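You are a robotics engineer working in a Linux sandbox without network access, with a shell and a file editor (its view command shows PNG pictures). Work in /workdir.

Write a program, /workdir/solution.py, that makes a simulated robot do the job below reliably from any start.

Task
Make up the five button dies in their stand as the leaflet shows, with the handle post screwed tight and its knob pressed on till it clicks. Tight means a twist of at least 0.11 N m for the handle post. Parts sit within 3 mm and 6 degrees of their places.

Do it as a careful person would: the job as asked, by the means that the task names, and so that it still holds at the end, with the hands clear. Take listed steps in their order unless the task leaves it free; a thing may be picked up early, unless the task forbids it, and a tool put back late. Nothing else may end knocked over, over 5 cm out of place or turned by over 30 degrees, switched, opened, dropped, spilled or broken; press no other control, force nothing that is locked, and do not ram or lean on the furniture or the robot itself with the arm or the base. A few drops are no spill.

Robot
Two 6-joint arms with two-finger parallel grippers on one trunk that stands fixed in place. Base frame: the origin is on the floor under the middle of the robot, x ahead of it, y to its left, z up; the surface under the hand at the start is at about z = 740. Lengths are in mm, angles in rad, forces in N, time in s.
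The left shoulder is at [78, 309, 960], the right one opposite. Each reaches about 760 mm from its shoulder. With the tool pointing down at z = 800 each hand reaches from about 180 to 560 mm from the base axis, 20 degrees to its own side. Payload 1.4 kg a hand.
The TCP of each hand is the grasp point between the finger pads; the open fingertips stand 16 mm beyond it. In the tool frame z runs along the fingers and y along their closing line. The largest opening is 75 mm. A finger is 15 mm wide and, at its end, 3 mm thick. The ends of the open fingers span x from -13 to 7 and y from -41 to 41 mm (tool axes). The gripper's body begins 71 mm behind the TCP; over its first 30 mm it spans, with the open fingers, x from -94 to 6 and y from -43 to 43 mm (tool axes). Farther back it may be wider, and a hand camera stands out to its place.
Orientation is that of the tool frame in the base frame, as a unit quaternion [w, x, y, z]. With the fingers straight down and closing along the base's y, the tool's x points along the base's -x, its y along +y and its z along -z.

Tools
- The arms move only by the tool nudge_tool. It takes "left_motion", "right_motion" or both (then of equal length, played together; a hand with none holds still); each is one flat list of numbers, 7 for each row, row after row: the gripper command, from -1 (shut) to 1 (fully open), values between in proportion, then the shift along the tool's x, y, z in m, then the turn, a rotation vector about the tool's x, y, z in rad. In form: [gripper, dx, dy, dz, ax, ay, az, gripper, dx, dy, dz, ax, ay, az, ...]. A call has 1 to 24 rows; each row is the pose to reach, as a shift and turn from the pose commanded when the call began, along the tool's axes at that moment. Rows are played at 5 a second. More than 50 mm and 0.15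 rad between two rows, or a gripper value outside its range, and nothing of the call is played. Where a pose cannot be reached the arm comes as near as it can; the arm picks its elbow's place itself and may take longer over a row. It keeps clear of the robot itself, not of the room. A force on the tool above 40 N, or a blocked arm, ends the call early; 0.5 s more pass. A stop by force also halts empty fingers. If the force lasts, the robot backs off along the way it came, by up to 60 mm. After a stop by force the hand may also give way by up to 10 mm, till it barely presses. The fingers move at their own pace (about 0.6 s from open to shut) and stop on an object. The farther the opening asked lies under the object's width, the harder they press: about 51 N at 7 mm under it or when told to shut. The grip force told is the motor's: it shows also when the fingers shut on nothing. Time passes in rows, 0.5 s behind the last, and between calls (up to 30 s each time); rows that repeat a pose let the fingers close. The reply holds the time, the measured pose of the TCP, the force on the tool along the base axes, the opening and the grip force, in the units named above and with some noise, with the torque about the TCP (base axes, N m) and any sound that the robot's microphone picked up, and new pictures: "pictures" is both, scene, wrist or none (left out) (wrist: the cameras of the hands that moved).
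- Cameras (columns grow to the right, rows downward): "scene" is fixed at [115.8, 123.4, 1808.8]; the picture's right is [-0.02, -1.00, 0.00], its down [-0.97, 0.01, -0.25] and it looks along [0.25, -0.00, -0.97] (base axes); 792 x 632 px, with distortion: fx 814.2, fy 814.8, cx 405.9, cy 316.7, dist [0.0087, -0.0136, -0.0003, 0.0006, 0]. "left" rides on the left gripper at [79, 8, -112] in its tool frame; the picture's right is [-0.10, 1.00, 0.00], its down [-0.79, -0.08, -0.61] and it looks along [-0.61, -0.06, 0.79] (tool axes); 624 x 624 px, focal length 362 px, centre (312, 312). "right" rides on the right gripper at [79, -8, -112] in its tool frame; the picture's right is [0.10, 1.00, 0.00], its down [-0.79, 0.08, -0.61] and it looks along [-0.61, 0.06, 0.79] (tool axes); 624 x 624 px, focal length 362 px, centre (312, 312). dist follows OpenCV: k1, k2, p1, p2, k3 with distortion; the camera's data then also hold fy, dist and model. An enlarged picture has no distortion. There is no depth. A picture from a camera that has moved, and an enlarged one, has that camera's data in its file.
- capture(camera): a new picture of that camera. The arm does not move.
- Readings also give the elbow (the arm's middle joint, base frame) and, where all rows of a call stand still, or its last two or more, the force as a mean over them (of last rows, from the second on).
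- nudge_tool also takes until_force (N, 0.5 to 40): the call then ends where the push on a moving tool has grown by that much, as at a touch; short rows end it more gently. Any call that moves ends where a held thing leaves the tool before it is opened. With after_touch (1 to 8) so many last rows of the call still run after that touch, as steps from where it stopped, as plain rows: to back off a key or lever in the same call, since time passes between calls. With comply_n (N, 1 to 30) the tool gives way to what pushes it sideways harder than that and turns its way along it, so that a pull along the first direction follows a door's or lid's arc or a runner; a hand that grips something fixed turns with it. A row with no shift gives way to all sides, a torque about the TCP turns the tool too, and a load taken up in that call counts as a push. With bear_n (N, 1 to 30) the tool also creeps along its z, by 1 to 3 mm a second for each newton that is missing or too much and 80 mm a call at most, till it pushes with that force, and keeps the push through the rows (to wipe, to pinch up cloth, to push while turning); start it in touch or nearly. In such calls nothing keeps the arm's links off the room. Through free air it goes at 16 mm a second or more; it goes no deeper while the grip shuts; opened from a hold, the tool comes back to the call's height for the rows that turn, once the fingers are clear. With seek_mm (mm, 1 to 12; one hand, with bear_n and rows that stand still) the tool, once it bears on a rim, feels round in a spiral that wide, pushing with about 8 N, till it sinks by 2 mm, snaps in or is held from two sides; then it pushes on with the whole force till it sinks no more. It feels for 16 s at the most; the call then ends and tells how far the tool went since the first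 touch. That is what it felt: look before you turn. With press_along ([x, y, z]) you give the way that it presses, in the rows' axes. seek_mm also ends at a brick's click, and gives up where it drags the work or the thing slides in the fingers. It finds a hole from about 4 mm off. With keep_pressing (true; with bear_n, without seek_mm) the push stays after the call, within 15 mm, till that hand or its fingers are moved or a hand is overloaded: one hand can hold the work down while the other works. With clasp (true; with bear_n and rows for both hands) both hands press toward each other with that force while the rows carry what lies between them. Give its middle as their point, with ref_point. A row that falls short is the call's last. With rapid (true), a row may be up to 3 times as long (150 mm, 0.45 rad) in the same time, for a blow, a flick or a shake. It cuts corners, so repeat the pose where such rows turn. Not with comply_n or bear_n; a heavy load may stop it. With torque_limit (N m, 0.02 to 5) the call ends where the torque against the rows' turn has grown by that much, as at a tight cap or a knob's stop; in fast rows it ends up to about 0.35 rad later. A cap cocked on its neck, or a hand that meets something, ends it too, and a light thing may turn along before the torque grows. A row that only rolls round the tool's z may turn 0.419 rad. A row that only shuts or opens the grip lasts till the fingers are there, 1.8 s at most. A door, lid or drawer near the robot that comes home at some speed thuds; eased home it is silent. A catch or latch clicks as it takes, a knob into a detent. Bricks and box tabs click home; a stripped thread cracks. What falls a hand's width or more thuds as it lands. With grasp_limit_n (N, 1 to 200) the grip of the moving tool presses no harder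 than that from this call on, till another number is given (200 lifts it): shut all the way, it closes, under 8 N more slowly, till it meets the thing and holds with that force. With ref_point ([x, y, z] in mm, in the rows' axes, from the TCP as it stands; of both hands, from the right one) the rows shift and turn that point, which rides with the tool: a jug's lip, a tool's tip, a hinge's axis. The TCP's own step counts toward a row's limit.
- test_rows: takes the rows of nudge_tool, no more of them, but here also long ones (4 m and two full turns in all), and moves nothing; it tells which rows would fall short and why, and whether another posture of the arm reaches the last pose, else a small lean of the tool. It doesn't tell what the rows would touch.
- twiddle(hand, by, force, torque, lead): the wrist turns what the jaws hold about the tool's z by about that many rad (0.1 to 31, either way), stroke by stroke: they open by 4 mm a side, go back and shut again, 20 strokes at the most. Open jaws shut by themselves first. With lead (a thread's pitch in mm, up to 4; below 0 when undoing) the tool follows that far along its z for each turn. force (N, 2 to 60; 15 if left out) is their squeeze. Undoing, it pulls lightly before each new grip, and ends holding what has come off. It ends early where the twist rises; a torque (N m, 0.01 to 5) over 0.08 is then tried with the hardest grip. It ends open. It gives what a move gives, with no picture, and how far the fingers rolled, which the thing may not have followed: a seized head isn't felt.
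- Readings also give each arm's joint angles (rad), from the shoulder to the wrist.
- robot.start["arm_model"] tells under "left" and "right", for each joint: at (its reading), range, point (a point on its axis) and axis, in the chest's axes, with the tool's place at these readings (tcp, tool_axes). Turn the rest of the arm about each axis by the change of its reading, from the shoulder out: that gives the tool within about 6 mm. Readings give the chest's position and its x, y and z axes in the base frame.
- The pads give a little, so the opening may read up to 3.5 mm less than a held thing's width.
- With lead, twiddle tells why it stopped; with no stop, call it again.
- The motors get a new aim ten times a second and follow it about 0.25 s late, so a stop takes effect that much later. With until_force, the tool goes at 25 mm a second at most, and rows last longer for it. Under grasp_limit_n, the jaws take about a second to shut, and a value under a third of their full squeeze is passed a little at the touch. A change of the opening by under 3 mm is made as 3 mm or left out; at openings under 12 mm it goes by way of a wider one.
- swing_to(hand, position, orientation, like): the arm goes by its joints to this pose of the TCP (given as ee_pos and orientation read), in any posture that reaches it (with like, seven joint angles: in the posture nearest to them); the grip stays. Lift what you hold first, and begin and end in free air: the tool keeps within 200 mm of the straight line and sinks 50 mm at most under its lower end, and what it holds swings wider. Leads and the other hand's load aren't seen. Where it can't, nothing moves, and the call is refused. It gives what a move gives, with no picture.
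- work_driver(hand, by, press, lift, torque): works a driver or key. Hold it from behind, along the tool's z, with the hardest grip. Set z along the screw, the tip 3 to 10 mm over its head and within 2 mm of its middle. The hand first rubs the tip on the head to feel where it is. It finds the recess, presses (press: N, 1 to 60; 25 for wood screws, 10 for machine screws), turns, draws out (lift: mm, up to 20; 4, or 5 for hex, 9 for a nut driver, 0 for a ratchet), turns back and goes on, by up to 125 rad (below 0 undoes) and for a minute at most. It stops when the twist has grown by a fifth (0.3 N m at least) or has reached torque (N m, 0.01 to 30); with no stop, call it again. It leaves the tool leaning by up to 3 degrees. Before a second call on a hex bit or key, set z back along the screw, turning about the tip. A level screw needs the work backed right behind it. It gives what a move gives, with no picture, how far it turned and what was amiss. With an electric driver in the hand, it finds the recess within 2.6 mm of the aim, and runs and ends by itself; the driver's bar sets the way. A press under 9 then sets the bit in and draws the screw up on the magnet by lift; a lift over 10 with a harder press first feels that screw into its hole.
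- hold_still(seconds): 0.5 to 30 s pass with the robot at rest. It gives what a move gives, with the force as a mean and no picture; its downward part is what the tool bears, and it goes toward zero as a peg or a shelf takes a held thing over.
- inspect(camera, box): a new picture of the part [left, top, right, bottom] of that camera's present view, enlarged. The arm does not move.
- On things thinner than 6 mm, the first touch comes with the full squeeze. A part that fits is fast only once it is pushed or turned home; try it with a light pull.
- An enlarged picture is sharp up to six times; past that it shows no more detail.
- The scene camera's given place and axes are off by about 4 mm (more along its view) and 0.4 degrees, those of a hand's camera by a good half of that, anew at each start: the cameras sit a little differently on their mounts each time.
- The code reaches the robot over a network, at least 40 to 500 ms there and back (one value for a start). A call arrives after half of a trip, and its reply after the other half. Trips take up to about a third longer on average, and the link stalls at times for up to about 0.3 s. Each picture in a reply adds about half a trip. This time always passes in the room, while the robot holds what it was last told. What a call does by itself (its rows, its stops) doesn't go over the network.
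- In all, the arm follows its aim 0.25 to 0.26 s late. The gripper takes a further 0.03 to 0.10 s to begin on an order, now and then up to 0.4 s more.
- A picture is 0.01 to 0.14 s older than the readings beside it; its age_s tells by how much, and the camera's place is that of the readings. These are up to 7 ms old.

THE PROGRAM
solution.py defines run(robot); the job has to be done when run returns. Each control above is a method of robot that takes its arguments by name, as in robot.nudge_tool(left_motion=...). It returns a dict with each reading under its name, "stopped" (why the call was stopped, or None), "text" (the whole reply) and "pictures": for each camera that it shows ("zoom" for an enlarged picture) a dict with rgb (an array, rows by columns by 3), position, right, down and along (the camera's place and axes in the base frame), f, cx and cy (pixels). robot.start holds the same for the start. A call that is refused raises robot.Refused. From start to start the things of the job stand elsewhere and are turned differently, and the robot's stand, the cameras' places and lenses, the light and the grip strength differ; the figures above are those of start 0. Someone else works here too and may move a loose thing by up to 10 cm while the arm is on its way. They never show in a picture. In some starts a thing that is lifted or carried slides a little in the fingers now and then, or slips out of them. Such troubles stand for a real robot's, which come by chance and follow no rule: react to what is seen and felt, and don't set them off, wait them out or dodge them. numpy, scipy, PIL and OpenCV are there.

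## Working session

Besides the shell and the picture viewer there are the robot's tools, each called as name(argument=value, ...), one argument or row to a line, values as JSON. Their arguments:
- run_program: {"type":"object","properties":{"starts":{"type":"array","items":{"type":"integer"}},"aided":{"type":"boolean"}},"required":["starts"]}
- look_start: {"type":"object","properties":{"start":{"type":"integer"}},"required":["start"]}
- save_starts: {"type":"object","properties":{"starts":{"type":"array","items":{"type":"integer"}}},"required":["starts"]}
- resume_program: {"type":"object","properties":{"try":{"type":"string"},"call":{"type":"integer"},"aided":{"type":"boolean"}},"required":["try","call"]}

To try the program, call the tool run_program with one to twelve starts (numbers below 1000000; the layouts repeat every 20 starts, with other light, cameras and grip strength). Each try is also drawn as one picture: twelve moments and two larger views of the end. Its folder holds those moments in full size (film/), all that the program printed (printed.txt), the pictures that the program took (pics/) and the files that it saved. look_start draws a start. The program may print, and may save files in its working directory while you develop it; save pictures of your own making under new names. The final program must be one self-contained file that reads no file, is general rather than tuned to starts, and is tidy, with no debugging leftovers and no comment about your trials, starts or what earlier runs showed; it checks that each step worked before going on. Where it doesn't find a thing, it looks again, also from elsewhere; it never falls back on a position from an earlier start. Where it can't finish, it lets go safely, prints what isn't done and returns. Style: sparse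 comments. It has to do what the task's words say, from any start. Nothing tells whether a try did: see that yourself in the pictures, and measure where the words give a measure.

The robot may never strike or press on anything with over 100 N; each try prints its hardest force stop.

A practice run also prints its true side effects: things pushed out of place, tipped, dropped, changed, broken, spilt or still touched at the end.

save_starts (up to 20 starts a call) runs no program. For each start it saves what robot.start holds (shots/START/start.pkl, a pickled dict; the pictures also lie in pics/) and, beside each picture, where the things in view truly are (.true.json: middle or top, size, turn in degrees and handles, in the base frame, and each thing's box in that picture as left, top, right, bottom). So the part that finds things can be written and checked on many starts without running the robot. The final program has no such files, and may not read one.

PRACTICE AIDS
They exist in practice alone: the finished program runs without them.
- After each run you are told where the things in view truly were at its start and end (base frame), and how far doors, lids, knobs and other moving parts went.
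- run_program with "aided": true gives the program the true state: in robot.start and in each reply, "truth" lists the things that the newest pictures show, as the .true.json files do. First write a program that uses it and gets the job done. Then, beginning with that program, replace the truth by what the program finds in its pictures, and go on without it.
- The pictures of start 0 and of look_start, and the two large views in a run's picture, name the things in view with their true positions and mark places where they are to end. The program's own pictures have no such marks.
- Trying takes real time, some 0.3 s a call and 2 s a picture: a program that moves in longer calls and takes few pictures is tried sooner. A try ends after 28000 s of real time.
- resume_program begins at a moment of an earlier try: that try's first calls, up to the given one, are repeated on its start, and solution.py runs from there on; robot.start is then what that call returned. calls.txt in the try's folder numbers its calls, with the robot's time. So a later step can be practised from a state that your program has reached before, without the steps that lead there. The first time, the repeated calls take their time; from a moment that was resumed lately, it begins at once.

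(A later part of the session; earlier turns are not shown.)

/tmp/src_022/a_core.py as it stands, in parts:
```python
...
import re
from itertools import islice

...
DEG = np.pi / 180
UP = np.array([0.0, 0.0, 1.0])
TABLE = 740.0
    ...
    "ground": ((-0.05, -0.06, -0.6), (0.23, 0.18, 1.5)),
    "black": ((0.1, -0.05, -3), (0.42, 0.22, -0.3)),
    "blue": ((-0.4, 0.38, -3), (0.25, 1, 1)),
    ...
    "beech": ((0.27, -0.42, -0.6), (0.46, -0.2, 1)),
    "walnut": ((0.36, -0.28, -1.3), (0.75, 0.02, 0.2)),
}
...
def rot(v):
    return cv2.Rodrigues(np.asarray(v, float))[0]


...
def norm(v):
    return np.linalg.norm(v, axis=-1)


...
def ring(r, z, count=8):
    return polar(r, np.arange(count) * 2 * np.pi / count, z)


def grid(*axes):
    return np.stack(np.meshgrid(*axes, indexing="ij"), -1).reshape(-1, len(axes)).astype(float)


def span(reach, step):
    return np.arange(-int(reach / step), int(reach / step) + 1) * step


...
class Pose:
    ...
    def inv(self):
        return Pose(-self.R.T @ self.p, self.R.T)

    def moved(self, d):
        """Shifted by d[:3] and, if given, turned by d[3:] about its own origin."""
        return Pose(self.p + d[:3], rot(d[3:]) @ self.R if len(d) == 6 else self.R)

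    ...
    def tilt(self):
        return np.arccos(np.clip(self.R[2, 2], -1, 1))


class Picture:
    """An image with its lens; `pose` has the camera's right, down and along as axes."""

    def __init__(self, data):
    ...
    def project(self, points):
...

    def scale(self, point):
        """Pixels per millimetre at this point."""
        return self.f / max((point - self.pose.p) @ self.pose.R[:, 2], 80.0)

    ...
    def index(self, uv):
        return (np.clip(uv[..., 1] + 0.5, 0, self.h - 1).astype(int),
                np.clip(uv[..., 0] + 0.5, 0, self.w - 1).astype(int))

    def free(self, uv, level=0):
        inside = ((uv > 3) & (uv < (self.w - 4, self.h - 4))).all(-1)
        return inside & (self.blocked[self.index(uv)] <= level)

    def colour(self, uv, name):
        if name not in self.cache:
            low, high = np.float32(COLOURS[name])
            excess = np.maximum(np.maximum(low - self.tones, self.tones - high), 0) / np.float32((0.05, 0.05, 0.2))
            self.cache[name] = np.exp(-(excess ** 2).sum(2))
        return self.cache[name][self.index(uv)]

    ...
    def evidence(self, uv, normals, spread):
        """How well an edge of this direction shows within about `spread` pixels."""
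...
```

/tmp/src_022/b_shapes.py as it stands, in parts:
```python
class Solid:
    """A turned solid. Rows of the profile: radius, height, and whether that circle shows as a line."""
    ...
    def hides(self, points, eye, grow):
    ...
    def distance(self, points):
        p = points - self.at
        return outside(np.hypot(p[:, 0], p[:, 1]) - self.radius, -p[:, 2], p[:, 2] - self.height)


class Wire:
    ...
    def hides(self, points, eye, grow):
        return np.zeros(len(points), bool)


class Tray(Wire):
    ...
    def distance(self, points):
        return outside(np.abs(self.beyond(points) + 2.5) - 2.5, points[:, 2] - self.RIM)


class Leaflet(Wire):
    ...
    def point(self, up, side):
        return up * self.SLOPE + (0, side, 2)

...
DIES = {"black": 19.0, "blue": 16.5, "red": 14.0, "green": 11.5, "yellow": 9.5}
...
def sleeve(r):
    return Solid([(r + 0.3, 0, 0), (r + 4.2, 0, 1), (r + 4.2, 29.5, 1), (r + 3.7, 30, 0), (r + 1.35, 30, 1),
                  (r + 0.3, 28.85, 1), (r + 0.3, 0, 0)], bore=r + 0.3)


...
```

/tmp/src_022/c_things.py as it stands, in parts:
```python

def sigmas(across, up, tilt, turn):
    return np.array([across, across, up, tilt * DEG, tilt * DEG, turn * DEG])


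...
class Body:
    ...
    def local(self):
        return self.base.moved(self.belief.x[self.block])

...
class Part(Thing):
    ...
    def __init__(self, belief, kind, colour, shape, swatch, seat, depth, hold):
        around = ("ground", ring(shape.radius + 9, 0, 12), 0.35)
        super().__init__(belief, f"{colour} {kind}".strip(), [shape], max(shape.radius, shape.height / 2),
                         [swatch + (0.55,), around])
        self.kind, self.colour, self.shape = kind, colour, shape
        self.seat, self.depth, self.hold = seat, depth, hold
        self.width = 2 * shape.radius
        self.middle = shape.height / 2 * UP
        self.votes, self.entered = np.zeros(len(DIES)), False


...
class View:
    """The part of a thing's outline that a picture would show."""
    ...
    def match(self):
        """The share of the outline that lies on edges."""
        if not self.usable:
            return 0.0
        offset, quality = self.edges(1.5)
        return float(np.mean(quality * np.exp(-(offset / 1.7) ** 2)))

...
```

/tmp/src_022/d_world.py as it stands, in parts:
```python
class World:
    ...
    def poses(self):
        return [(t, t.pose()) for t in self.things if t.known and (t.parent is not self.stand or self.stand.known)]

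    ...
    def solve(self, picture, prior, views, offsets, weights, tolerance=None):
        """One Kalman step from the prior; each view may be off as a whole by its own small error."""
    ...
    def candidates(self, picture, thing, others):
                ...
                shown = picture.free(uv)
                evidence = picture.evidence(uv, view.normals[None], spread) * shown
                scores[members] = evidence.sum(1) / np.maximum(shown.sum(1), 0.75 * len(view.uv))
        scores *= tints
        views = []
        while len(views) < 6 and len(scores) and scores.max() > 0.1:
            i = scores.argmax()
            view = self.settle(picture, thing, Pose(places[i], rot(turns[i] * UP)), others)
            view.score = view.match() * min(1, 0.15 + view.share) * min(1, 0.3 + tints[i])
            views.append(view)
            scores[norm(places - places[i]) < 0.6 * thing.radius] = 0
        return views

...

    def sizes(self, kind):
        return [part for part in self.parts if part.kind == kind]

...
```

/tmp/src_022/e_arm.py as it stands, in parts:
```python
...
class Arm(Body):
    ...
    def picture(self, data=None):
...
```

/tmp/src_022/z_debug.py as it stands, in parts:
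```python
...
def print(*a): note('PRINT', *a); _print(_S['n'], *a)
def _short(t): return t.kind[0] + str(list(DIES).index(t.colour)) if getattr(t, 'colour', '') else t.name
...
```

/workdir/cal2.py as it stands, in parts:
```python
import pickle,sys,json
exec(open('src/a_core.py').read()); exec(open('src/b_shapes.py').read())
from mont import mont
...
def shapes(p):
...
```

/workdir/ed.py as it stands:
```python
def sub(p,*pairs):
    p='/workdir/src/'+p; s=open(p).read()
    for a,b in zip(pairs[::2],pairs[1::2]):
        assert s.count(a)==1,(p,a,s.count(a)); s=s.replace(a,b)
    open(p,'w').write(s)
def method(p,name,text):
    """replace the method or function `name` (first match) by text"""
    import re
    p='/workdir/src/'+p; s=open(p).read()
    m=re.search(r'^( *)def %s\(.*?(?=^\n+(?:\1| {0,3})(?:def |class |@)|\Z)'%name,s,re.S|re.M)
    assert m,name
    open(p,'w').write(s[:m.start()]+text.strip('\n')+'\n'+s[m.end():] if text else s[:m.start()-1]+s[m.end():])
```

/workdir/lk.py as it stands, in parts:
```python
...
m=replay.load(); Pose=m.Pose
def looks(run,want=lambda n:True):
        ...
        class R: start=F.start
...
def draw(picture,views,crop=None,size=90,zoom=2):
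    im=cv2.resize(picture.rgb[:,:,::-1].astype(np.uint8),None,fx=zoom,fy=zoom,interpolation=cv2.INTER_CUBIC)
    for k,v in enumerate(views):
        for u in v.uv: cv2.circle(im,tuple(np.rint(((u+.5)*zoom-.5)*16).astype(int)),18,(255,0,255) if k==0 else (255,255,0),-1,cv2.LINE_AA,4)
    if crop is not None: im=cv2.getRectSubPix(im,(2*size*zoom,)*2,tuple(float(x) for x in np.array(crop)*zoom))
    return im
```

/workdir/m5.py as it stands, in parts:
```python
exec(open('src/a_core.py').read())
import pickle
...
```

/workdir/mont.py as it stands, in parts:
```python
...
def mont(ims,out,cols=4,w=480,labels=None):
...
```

```bash
cd /workdir && python3 - <<'E'
from ed import *
sub('b_shapes.py','Solid([(r + 0.3, 0, 0), (r + 4.2, 0, 1)','Solid([(r + 0.3, 0, 1), (r + 4.2, 0, 1)')
sub('a_core.py','''    "black": (''','''    "steel": ((-0.05, -0.06, -3), (0.3, 0.25, 1.5)),
    "black": (''','((0.36, -0.28, -1.3), (0.75, 0.02, 0.2))','((0.36, -0.32, -1.3), (0.75, 0.02, 0.2))',
'''        return np.arccos(np.clip(self.R[2, 2], -1, 1))
''','''        return np.arccos(np.clip(self.R[2, 2], -1, 1))

    def facing(self, axis):
        """Turned so that z lies along the axis and y is level."""
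        return Pose(self.p, rot(np.arctan2(axis[1], axis[0]) * UP) @ rot([0, np.arctan2(norm(axis[:2]), axis[2]), 0]))
''',
'''    def scale(self, point):''','''    def on_ray(self, point, height):
        """Where the line of sight through the point has this height."""
        sight = point - self.pose.p
        return point + sight * (height - point[2]) / sight[2]

    def scale(self, point):''')
sub('c_things.py','''        self.votes, self.entered = np.zeros(len(DIES)), False
''','''        self.votes, self.entered, self.fallen = np.zeros(len(DIES)), False, False
        self.waist, self.tipping, marks = BUILDS[kind]
        self.marks = [(name or colour, ring(0.4 * shape.radius, z, 6)) for name, z in marks]

    def resting(self, R):
        """The pose with these axes that has the middle over the origin and the lowest point level with it."""
        r, z = self.shape.profile[:, :2].T
        return Pose(-(R @ self.middle) * (1, 1, 0) - (z * R[2, 2] - r * norm(R[2, :2])).min() * UP, R)

    def attitudes(self):
        step = max(4.5 / self.radius, 0.13)
        return [self.resting(rot(turn * UP) @ rot([0, tilt, 0]))
                for tilt in np.linspace(0, np.pi, 2 * int(1.4 / step) + 1)
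                for turn in np.arange(0, 2 * np.pi, step / (np.sin(tilt) + 0.01))]
''','''

def sigmas(''','''
# For a part that has fallen: the height of its waist, the tilt from which it still rights itself,
# and its colours along the axis.
BUILDS = {
    "post": (42, 8 * DEG, [("beech", 30), ("beech", 55), ("beech", 78)]),
    "anvil": (17, 12 * DEG, [("steel", 14)]),
    "sleeve": (15, 15 * DEG, [("brass", 15)]),
    "plunger": (25, 12 * DEG, [("pale", 4), ("", 32)]),
    "knob": (12.5, 15 * DEG, [("walnut", 15)]),
}


def sigmas(''')
method('d_world.py','settle','''
    def settle(self, picture, thing, pose, others, freedom=sigmas(1.8, 0, 0, 6)):
        """Moves a thing until its outline fits; returns the last view."""
        for reach in (6, 4, 3, 2, 2):
            riders = [(t, pose @ t.local()) for t in self.parts if t.parent is thing]
            view = View(picture, thing, pose, others + riders, 4.0)
            if not view.usable:
                break
            offset, quality = view.edges(reach)
            A, weight = view.slope * freedom, quality / (1 + (2 * offset / reach) ** 2)
            pose = pose.moved(freedom * np.linalg.solve(A.T @ (A * weight[:, None]) + np.eye(6), A.T @ (weight * offset)))
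        return view
''')
sub('d_world.py','''            view.score = view.match() * min(1, 0.15''','''            if thing is self.stand:
                flat = view.pose
                view = self.settle(picture, thing, flat, others, sigmas(2, 2, 1, 2))
                view.pose = flat
            view.score = view.match() * min(1, 0.15''',
'''    def sizes(self, kind):''','''    def strays(self, picture, part, others):
        """Points where the picture has the part's colours and edges that nothing known explains, and a mask of those."""
        fresh = np.uint8(picture.blocked == 0)
        for thing, pose in others:
            uv = np.int32(View(picture, thing, pose, others, 2.0).uv + 0.5)
            if thing in self.parts and len(uv):
                cv2.fillConvexPoly(fresh, cv2.convexHull(uv), 0)
            fresh[uv[:, 1], uv[:, 0]] = 0
        fresh = cv2.erode(fresh, np.ones((5, 5), np.uint8))
        size = part.shape.radius
        places = grid(np.arange(*self.AREA[0], 4), np.arange(*self.AREA[1], 4), [TABLE + 15])
        places = places[picture.free(picture.project(places)) & (norm(places - picture.pose.p) < 420)]
        if self.leaflet.known:
            back = self.leaflet.pose().inv()
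            places = places[~self.leaflet.shapes[0].hides(back(places), back(picture.pose.p), 20)]
        disc = grid(*[span(1, 0.2)] * 2, [0])
        uv = picture.project(places[:, None] + 1.1 * size * disc[norm(disc) < 1.01] @ picture.pose.R.T)
        shown = fresh[picture.index(uv)] * picture.free(uv)
        edges = np.maximum(*(picture.evidence(uv, np.array(n), 5) for n in ((1, 0), (0, 1))))
        interest = (edges * shown).mean(1) * (picture.colour(uv, part.marks[-1][0]) * shown).mean(1)
        uv = picture.project(places[:, None] + ring(size + 22, -15, 16))
        interest *= np.maximum(picture.colour(uv, "ground"), picture.colour(uv, "walnut")).mean(1) > 0.3
        seeds = []
        while len(seeds) < 5 and len(places) and interest.max() > 0.012:
            seeds.append(places[interest.argmax()])
            interest[norm(places - seeds[-1]) < 1.3 * size] = 0
        return seeds, fresh

    def hunt(self, picture, part, near=None):
        """Views of a part that may lie any way round and on top of things, the likeliest first."""
        others = [(t, pose) for t, pose in self.poses() if t is not part]
        seeds, fresh = self.strays(picture, part, others)
        attitudes, views = part.attitudes(), []

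        def tint(pose, shifts):
            sides = [(picture.project(pose(points)) + shifts[:, None], name) for name, points in part.marks]
            return np.minimum(1, 0.4 + np.mean([picture.colour(uv, name).mean(1) for uv, name in sides], 0))

        for seed in seeds if near is None else [near]:
            scale, tries = picture.scale(seed), []
            shifts = grid(*[span(0.75 * part.radius * scale, 0.05 * part.radius * scale + 1)] * 2)
            floors = [self.floor(seed[None])[0]]
            floors += [z for z in TABLE + np.array([24, 48]) if self.stand.distance(picture.on_ray(seed, z + 15)[None])[0] < 35]
            for floor, attitude in product(floors, attitudes):
                height = floor + attitude(part.middle)[2]
                pose = attitude.moved(picture.on_ray(seed, height) - attitude(part.middle))
                view = View(picture, part, pose, (), 7.0, True)
                tints = tint(pose, shifts)
                likely = np.flatnonzero(tints >= tints.max() - 0.2)
                uv = view.uv + shifts[likely, None]
                shown = fresh[picture.index(uv)]
                scores = (picture.evidence(uv, view.normals[None], 5) * shown).sum(1)
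                scores *= tints[likely] / np.maximum(shown.sum(1), 0.75 * len(view.uv) + 1)
                middle = view.middle + picture.pose.R[:, :2] @ shifts[likely[scores.argmax()]] / view.scale
                tries.append((scores.max(), floor, pose.moved(picture.on_ray(middle, height) - view.middle)))
            taken = []
            for score, floor, pose in sorted(tries, key=lambda t: -t[0]):
                if len(taken) < 10 and all(z != floor or axis @ pose.R[:, 2] < 0.88 for z, axis in taken):
                    taken.append((floor, pose.R[:, 2]))
                    for _ in range(2):
                        view = self.settle(picture, part, pose, others, sigmas(1.8, 0.5, 4, 4))
                        pose = view.pose
                    if view.usable:
                        view.score = view.match() * min(1, 0.15 + view.share * fresh[picture.index(view.uv)].mean() * 1.2)
                        view.score *= tint(view.pose, np.zeros((1, 2)))[0]
                        views.append(view)
        return sorted(views, key=lambda v: -v.score)

    def sizes(self, kind):''')
sub('a_core.py','import islice','import islice, product')
E
cat > x2.py <<'E'
from lk import *
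import time,sys,mont
np.set_printoptions(suppress=True,precision=2,linewidth=200)
run,name,a,b=sys.argv[1],sys.argv[2],int(sys.argv[3]),int(sys.argv[4]); ims=[];labs=[]
for n,job,arm,pic in looks(run,lambda n:a<=n<=b):
    part=[p for p in job.world.parts if m._short(p)==name][0]; t=time.time()
    V=job.world.hunt(pic,part)
    print(n,'%.1fs'%(time.time()-t),' | '.join('%.2f %.2f %s %s'%(v.score,v.match(),v.middle.round(),v.pose.R[:,2]) for v in V[:3]),flush=True)
    if V: ims.append(draw(pic,V[:1],pic.project(V[0].middle),70)); labs.append('%d %.2f t%d'%(n,V[0].score,V[0].pose.tilt()/m.DEG))
mont.mont(ims,'/workdir/v/'+sys.argv[5],6,280,labs)
E
(python3 x2.py 022_start34 s2 322 405 a.jpg > /tmp/o1 2>&1 & python3 x2.py 022_start34 p0 753 840 b.jpg > /tmp/o2 2>&1; wait); cat /tmp/o1 /tmp/o2; python3 x1.py | head -9
```

```text
328 4.1s 0.80 0.80 [481.  -7. 785.] [-0.33  0.3  -0.89] | 0.76 0.76 [481.  -7. 785.] [ 0.32 -0.29  0.9 ] | 0.71 0.71 [505. -11. 761.] [ 0.27 -0.29  0.92]
332 2.9s 0.82 0.82 [481.  -8. 784.] [-0.32  0.29 -0.9 ] | 0.81 0.81 [480.  -8. 784.] [-0.32  0.29 -0.9 ] | 0.76 0.76 [481.  -9. 784.] [ 0.32 -0.28  0.9 ]
335 3.5s 0.76 0.76 [498. -28. 759.] [-0.7  -0.72  0.01] | 0.72 0.72 [497. -27. 760.] [ 0.7   0.72 -0.01] | 0.71 0.72 [499. -25. 761.] [-0.29  0.27 -0.92]
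342 3.3s 0.75 0.88 [480.  -7. 785.] [-0.31  0.29 -0.91] | 0.75 0.88 [480.  -7. 785.] [-0.31  0.29 -0.91] | 0.56 0.78 [481.  -7. 784.] [ 0.32 -0.28  0.9 ]
345 2.6s 0.76 0.83 [480.  -7. 784.] [-0.32  0.29 -0.9 ] | 0.76 0.83 [480.  -7. 785.] [-0.32  0.29 -0.9 ] | 0.70 0.77 [481.  -7. 784.] [ 0.34 -0.29  0.9 ]
352 3.7s 0.72 0.72 [482.  -9. 784.] [-0.32  0.28 -0.9 ] | 0.72 0.72 [482.  -9. 784.] [-0.32  0.28 -0.9 ] | 0.67 0.68 [501. -42. 761.] [ 0.38 -0.45  0.81]
355 2.3s 0.67 0.67 [483. -10. 782.] [ 0.33 -0.28  0.9 ] | 0.66 0.66 [500. -28. 760.] [ 0.31 -0.26  0.91] | 0.64 0.64 [482.  -9. 783.] [-0.34  0.29 -0.9 ]
362 1.9s 0.41 0.53 [274. -24. 762.] [0.3  0.78 0.55] | 0.39 0.39 [277. -54. 762.] [ 0.27 -0.79 -0.55] | 0.39 0.39 [265. -53. 761.] [0.09 0.99 0.12]
365 3.1s 0.84 0.87 [480.  -7. 785.] [-0.32  0.29 -0.9 ] | 0.78 0.87 [480.  -7. 785.] [-0.32  0.29 -0.9 ] | 0.67 0.76 [481.  -6. 784.] [ 0.32 -0.28  0.9 ]
368 1.5s 0.62 0.62 [256.  31. 765.] [ 0.01 -0.79 -0.62] | 0.57 0.57 [252.  33. 765.] [0.07 0.79 0.61] | 0.42 0.47 [231. -32. 761.] [0.13 0.88 0.45]
371 2.6s 0.46 0.75 [463. -39. 789.] [0.1  0.73 0.68] | 0.46 0.80 [481.  -7. 783.] [-0.27  0.28 -0.92] | 0.41 0.68 [479. -13. 762.] [ 0.05 -0.69 -0.72]
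374 2.1s 0.30 0.30 [397.  15. 761.] [-0.91 -0.21 -0.35] | 0.29 0.47 [252. -90. 763.] [0.06 0.62 0.78] | 0.29 0.33 [246. -93. 761.] [ 0.03 -0.94 -0.35]
380 1.8s 0.52 0.52 [263. 206. 765.] [ 0.93 -0.02  0.38] | 0.46 0.46 [264. 205. 762.] [-0.92  0.02 -0.39] | 0.41 0.41 [223. 186. 760.] [ 0.97 -0.06  0.22]
384 0.2s 
387 1.7s 0.63 0.68 [287.  93. 758.] [ 1.   -0.02  0.  ] | 0.41 0.58 [287. 142. 754.] [-1.    0.   -0.01] | 0.39 0.40 [284. 153. 764.] [-0.09 -0.86  0.49]
392 2.5s 0.53 0.72 [482.  -5. 783.] [ 0.37 -0.26  0.89] | 0.52 0.70 [481.  -6. 784.] [-0.41  0.24 -0.88] | 0.39 0.43 [481.   7. 763.] [0.66 0.17 0.73]
395 0.3s 
401 0.3s 
404 3.0s 0.16 0.42 [534. 131. 785.] [0.89 0.34 0.3 ] | 0.16 0.46 [532. 131. 785.] [0.83 0.46 0.33] | 0.15 0.97 [546. 107. 764.] [-0.98 -0.09 -0.17]
756 2.8s 0.79 0.79 [551. 207. 761.] [ 0.   -0.98  0.18] | 0.75 0.75 [552. 207. 761.] [ 0.02 -0.99  0.15] | 0.70 0.70 [550. 209. 763.] [ 0.05 -0.99  0.1 ]
759 2.7s 0.69 0.69 [552. 208. 761.] [ 0.03 -0.99  0.14] | 0.68 0.68 [551. 208. 763.] [ 0.02 -0.99  0.15] | 0.64 0.64 [548. 209. 766.] [ 0.   -0.99  0.17]
762 3.0s 0.75 0.75 [552. 207. 761.] [ 0.02 -0.99  0.15] | 0.74 0.74 [552. 207. 761.] [ 0.02 -0.99  0.15] | 0.70 0.70 [553. 209. 760.] [ 0.09 -0.99  0.09]
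765 2.2s 0.71 0.71 [551. 208. 762.] [ 0.01 -0.98  0.17] | 0.46 0.52 [659. 258. 768.] [-0.7   0.05 -0.71] | 0.40 0.56 [659. 283. 766.] [ 0.65 -0.04  0.76]
768 2.7s 0.55 0.73 [657. 259. 768.] [-0.6   0.04 -0.8 ] | 0.46 0.76 [660. 311. 766.] [-0.65  0.01 -0.76] | 0.34 0.44 [651. 270. 769.] [-0.78  0.06 -0.62]
771 2.6s 0.73 0.73 [548. 209. 765.] [ 0.02 -0.99  0.16] | 0.72 0.72 [551. 209. 762.] [ 0.03 -0.99  0.15] | 0.53 0.58 [285. 207. 765.] [-1.    0.   -0.01]
774 2.8s 0.58 0.58 [553. 211. 760.] [ 0.17 -0.99  0.01] | 0.58 0.58 [552. 211. 760.] [ 0.17 -0.99  0.01] | 0.45 0.45 [551. 208. 762.] [ 0.58 -0.65 -0.48]
778 2.2s 0.52 0.65 [660. 284. 766.] [ 0.65 -0.04  0.76] | 0.41 0.44 [688. 289. 767.] [ 0.66 -0.03  0.75] | 0.37 0.39 [702. 254. 764.] [0.3  0.53 0.79]
781 2.0s 0.62 0.62 [659. 286. 762.] [ 0.59 -0.04  0.81] | 0.37 0.37 [688. 210. 768.] [-0.68 -0.13 -0.72] | 0.36 0.38 [700. 255. 765.] [0.24 0.53 0.81]
784 2.4s 0.74 0.74 [552. 208. 762.] [ 0.   -0.98  0.18] | 0.72 0.72 [550. 209. 764.] [-0.01 -0.98  0.18] | 0.71 0.71 [553. 207. 761.] [ 0.01 -0.98  0.18]
790 3.9s 0.47 0.52 [645. -34. 766.] [-0.63  0.03 -0.77] | 0.43 0.43 [ 607. -106.  771.] [0.68 0.   0.74] | 0.43 0.44 [682. -16. 767.] [ 0.4  -0.32  0.86]
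796 2.4s 0.68 0.68 [550. 208. 763.] [ 0.02 -0.98  0.19] | 0.68 0.68 [553. 206. 761.] [ 0.03 -0.98  0.18] | 0.66 0.66 [549. 207. 765.] [ 0.43 -0.84 -0.33]
802 3.7s 0.45 0.48 [274. -83. 763.] [ 1.    0.   -0.05] | 0.41 0.45 [273. -45. 764.] [0.7  0.71 0.08] | 0.38 0.38 [247. -44. 764.] [-0.75 -0.66  0.02]
808 2.6s 0.53 0.58 [178. 161. 765.] [-0.68  0.68 -0.28] | 0.46 0.57 [162. 234. 761.] [ 0.7  0.7 -0.1] | 0.44 0.46 [169. 227. 764.] [-0.71 -0.69  0.1 ]
811 2.5s 0.50 0.51 [189. 127. 762.] [-1.   -0.   -0.05] | 0.38 0.39 [189. 127. 763.] [-1.    0.   -0.04] | 0.37 0.41 [344. -92. 771.] [ 0.64  0.03 -0.77]
818 2.4s 0.49 0.49 [674. -82. 765.] [ 0.29 -0.94 -0.19] | 0.39 0.44 [ 611. -123.  770.] [0.72 0.01 0.69] | 0.33 0.36 [671. -64. 767.] [ 0.68 -0.03  0.73]
824 2.1s 0.37 0.40 [599. 473. 767.] [0.64 0.04 0.77] | 0.34 0.36 [599. 473. 764.] [-0.03  1.   -0.08] | 0.27 0.30 [595. 471. 767.] [ 0.75 -0.06 -0.66]
830 2.9s 0.45 0.50 [ 285. -137.  764.] [-0.99  0.04  0.11] | 0.32 0.43 [639. -86. 769.] [-0.62  0.01 -0.79] | 0.32 0.40 [ 278. -125.  762.] [0.71 0.69 0.13]
836 2.4s 0.50 0.52 [205. 464. 762.] [ 0.83 -0.56 -0.  ] | 0.49 0.54 [222. 438. 768.] [-0.08 -0.96 -0.27] | 0.35 0.42 [208. 463. 762.] [-0.83  0.56  0.  ]
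839 1.3s 0.27 0.54 [557. 721. 766.] [-0.65  0.01 -0.76] | 0.21 0.42 [557. 718. 766.] [-0.65  0.01 -0.76] | 0.20 0.38 [514. 697. 767.] [0.01 0.81 0.59]
23 [-0.08 -0.18  5.28] 6 [ 0.08  0.2   0.34  0.02  0.08  0.17 -0.03  0.19  0.3 ] 0.27849817
30 [-0.18 -0.15  5.02] 14 [ 0.36  0.57  0.6  -0.29 -0.2  -0.1  -0.32 -0.2  -0.12] 0.7909104
     [273.55 195.1  740.  ] 0.6001699355486356 0.842895361141885 0.762085308056872
39 [-0.17 -0.14  5.07] 18 [ 0.42  0.58  0.62 -0.33 -0.27 -0.17 -0.47 -0.3  -0.18] 0.9197137
     [275.73 197.96 740.  ] 0.6406813934710933 0.857208392343184 0.8785796105383734
42 [-0.16 -0.13  5.15] 10 [ 0.53  0.57  0.6  -0.35 -0.31 -0.25 -0.43 -0.36 -0.26] 0.85123444
     [279.99 196.44 740.  ] 0.3307343603287848 0.8471551454408678 0.44641350210970465
115 [-0.17 -0.15  5.  ] 16 [ 0.21  0.44  0.58 -0.24 -0.1   0.06 -0.36 -0.21  0.17] 0.6650498
     [279.55 191.43 740.  ] 0.6767426622508886 0.8291069104436216 0.8106796116504854
```

```bash
cd /workdir && python3 -c "
import cv2,numpy as np
cv2.imwrite('v/c.jpg',np.vstack([cv2.imread('v/a.jpg'),cv2.imread('v/b.jpg')]))"
```

```text
(no output)
```

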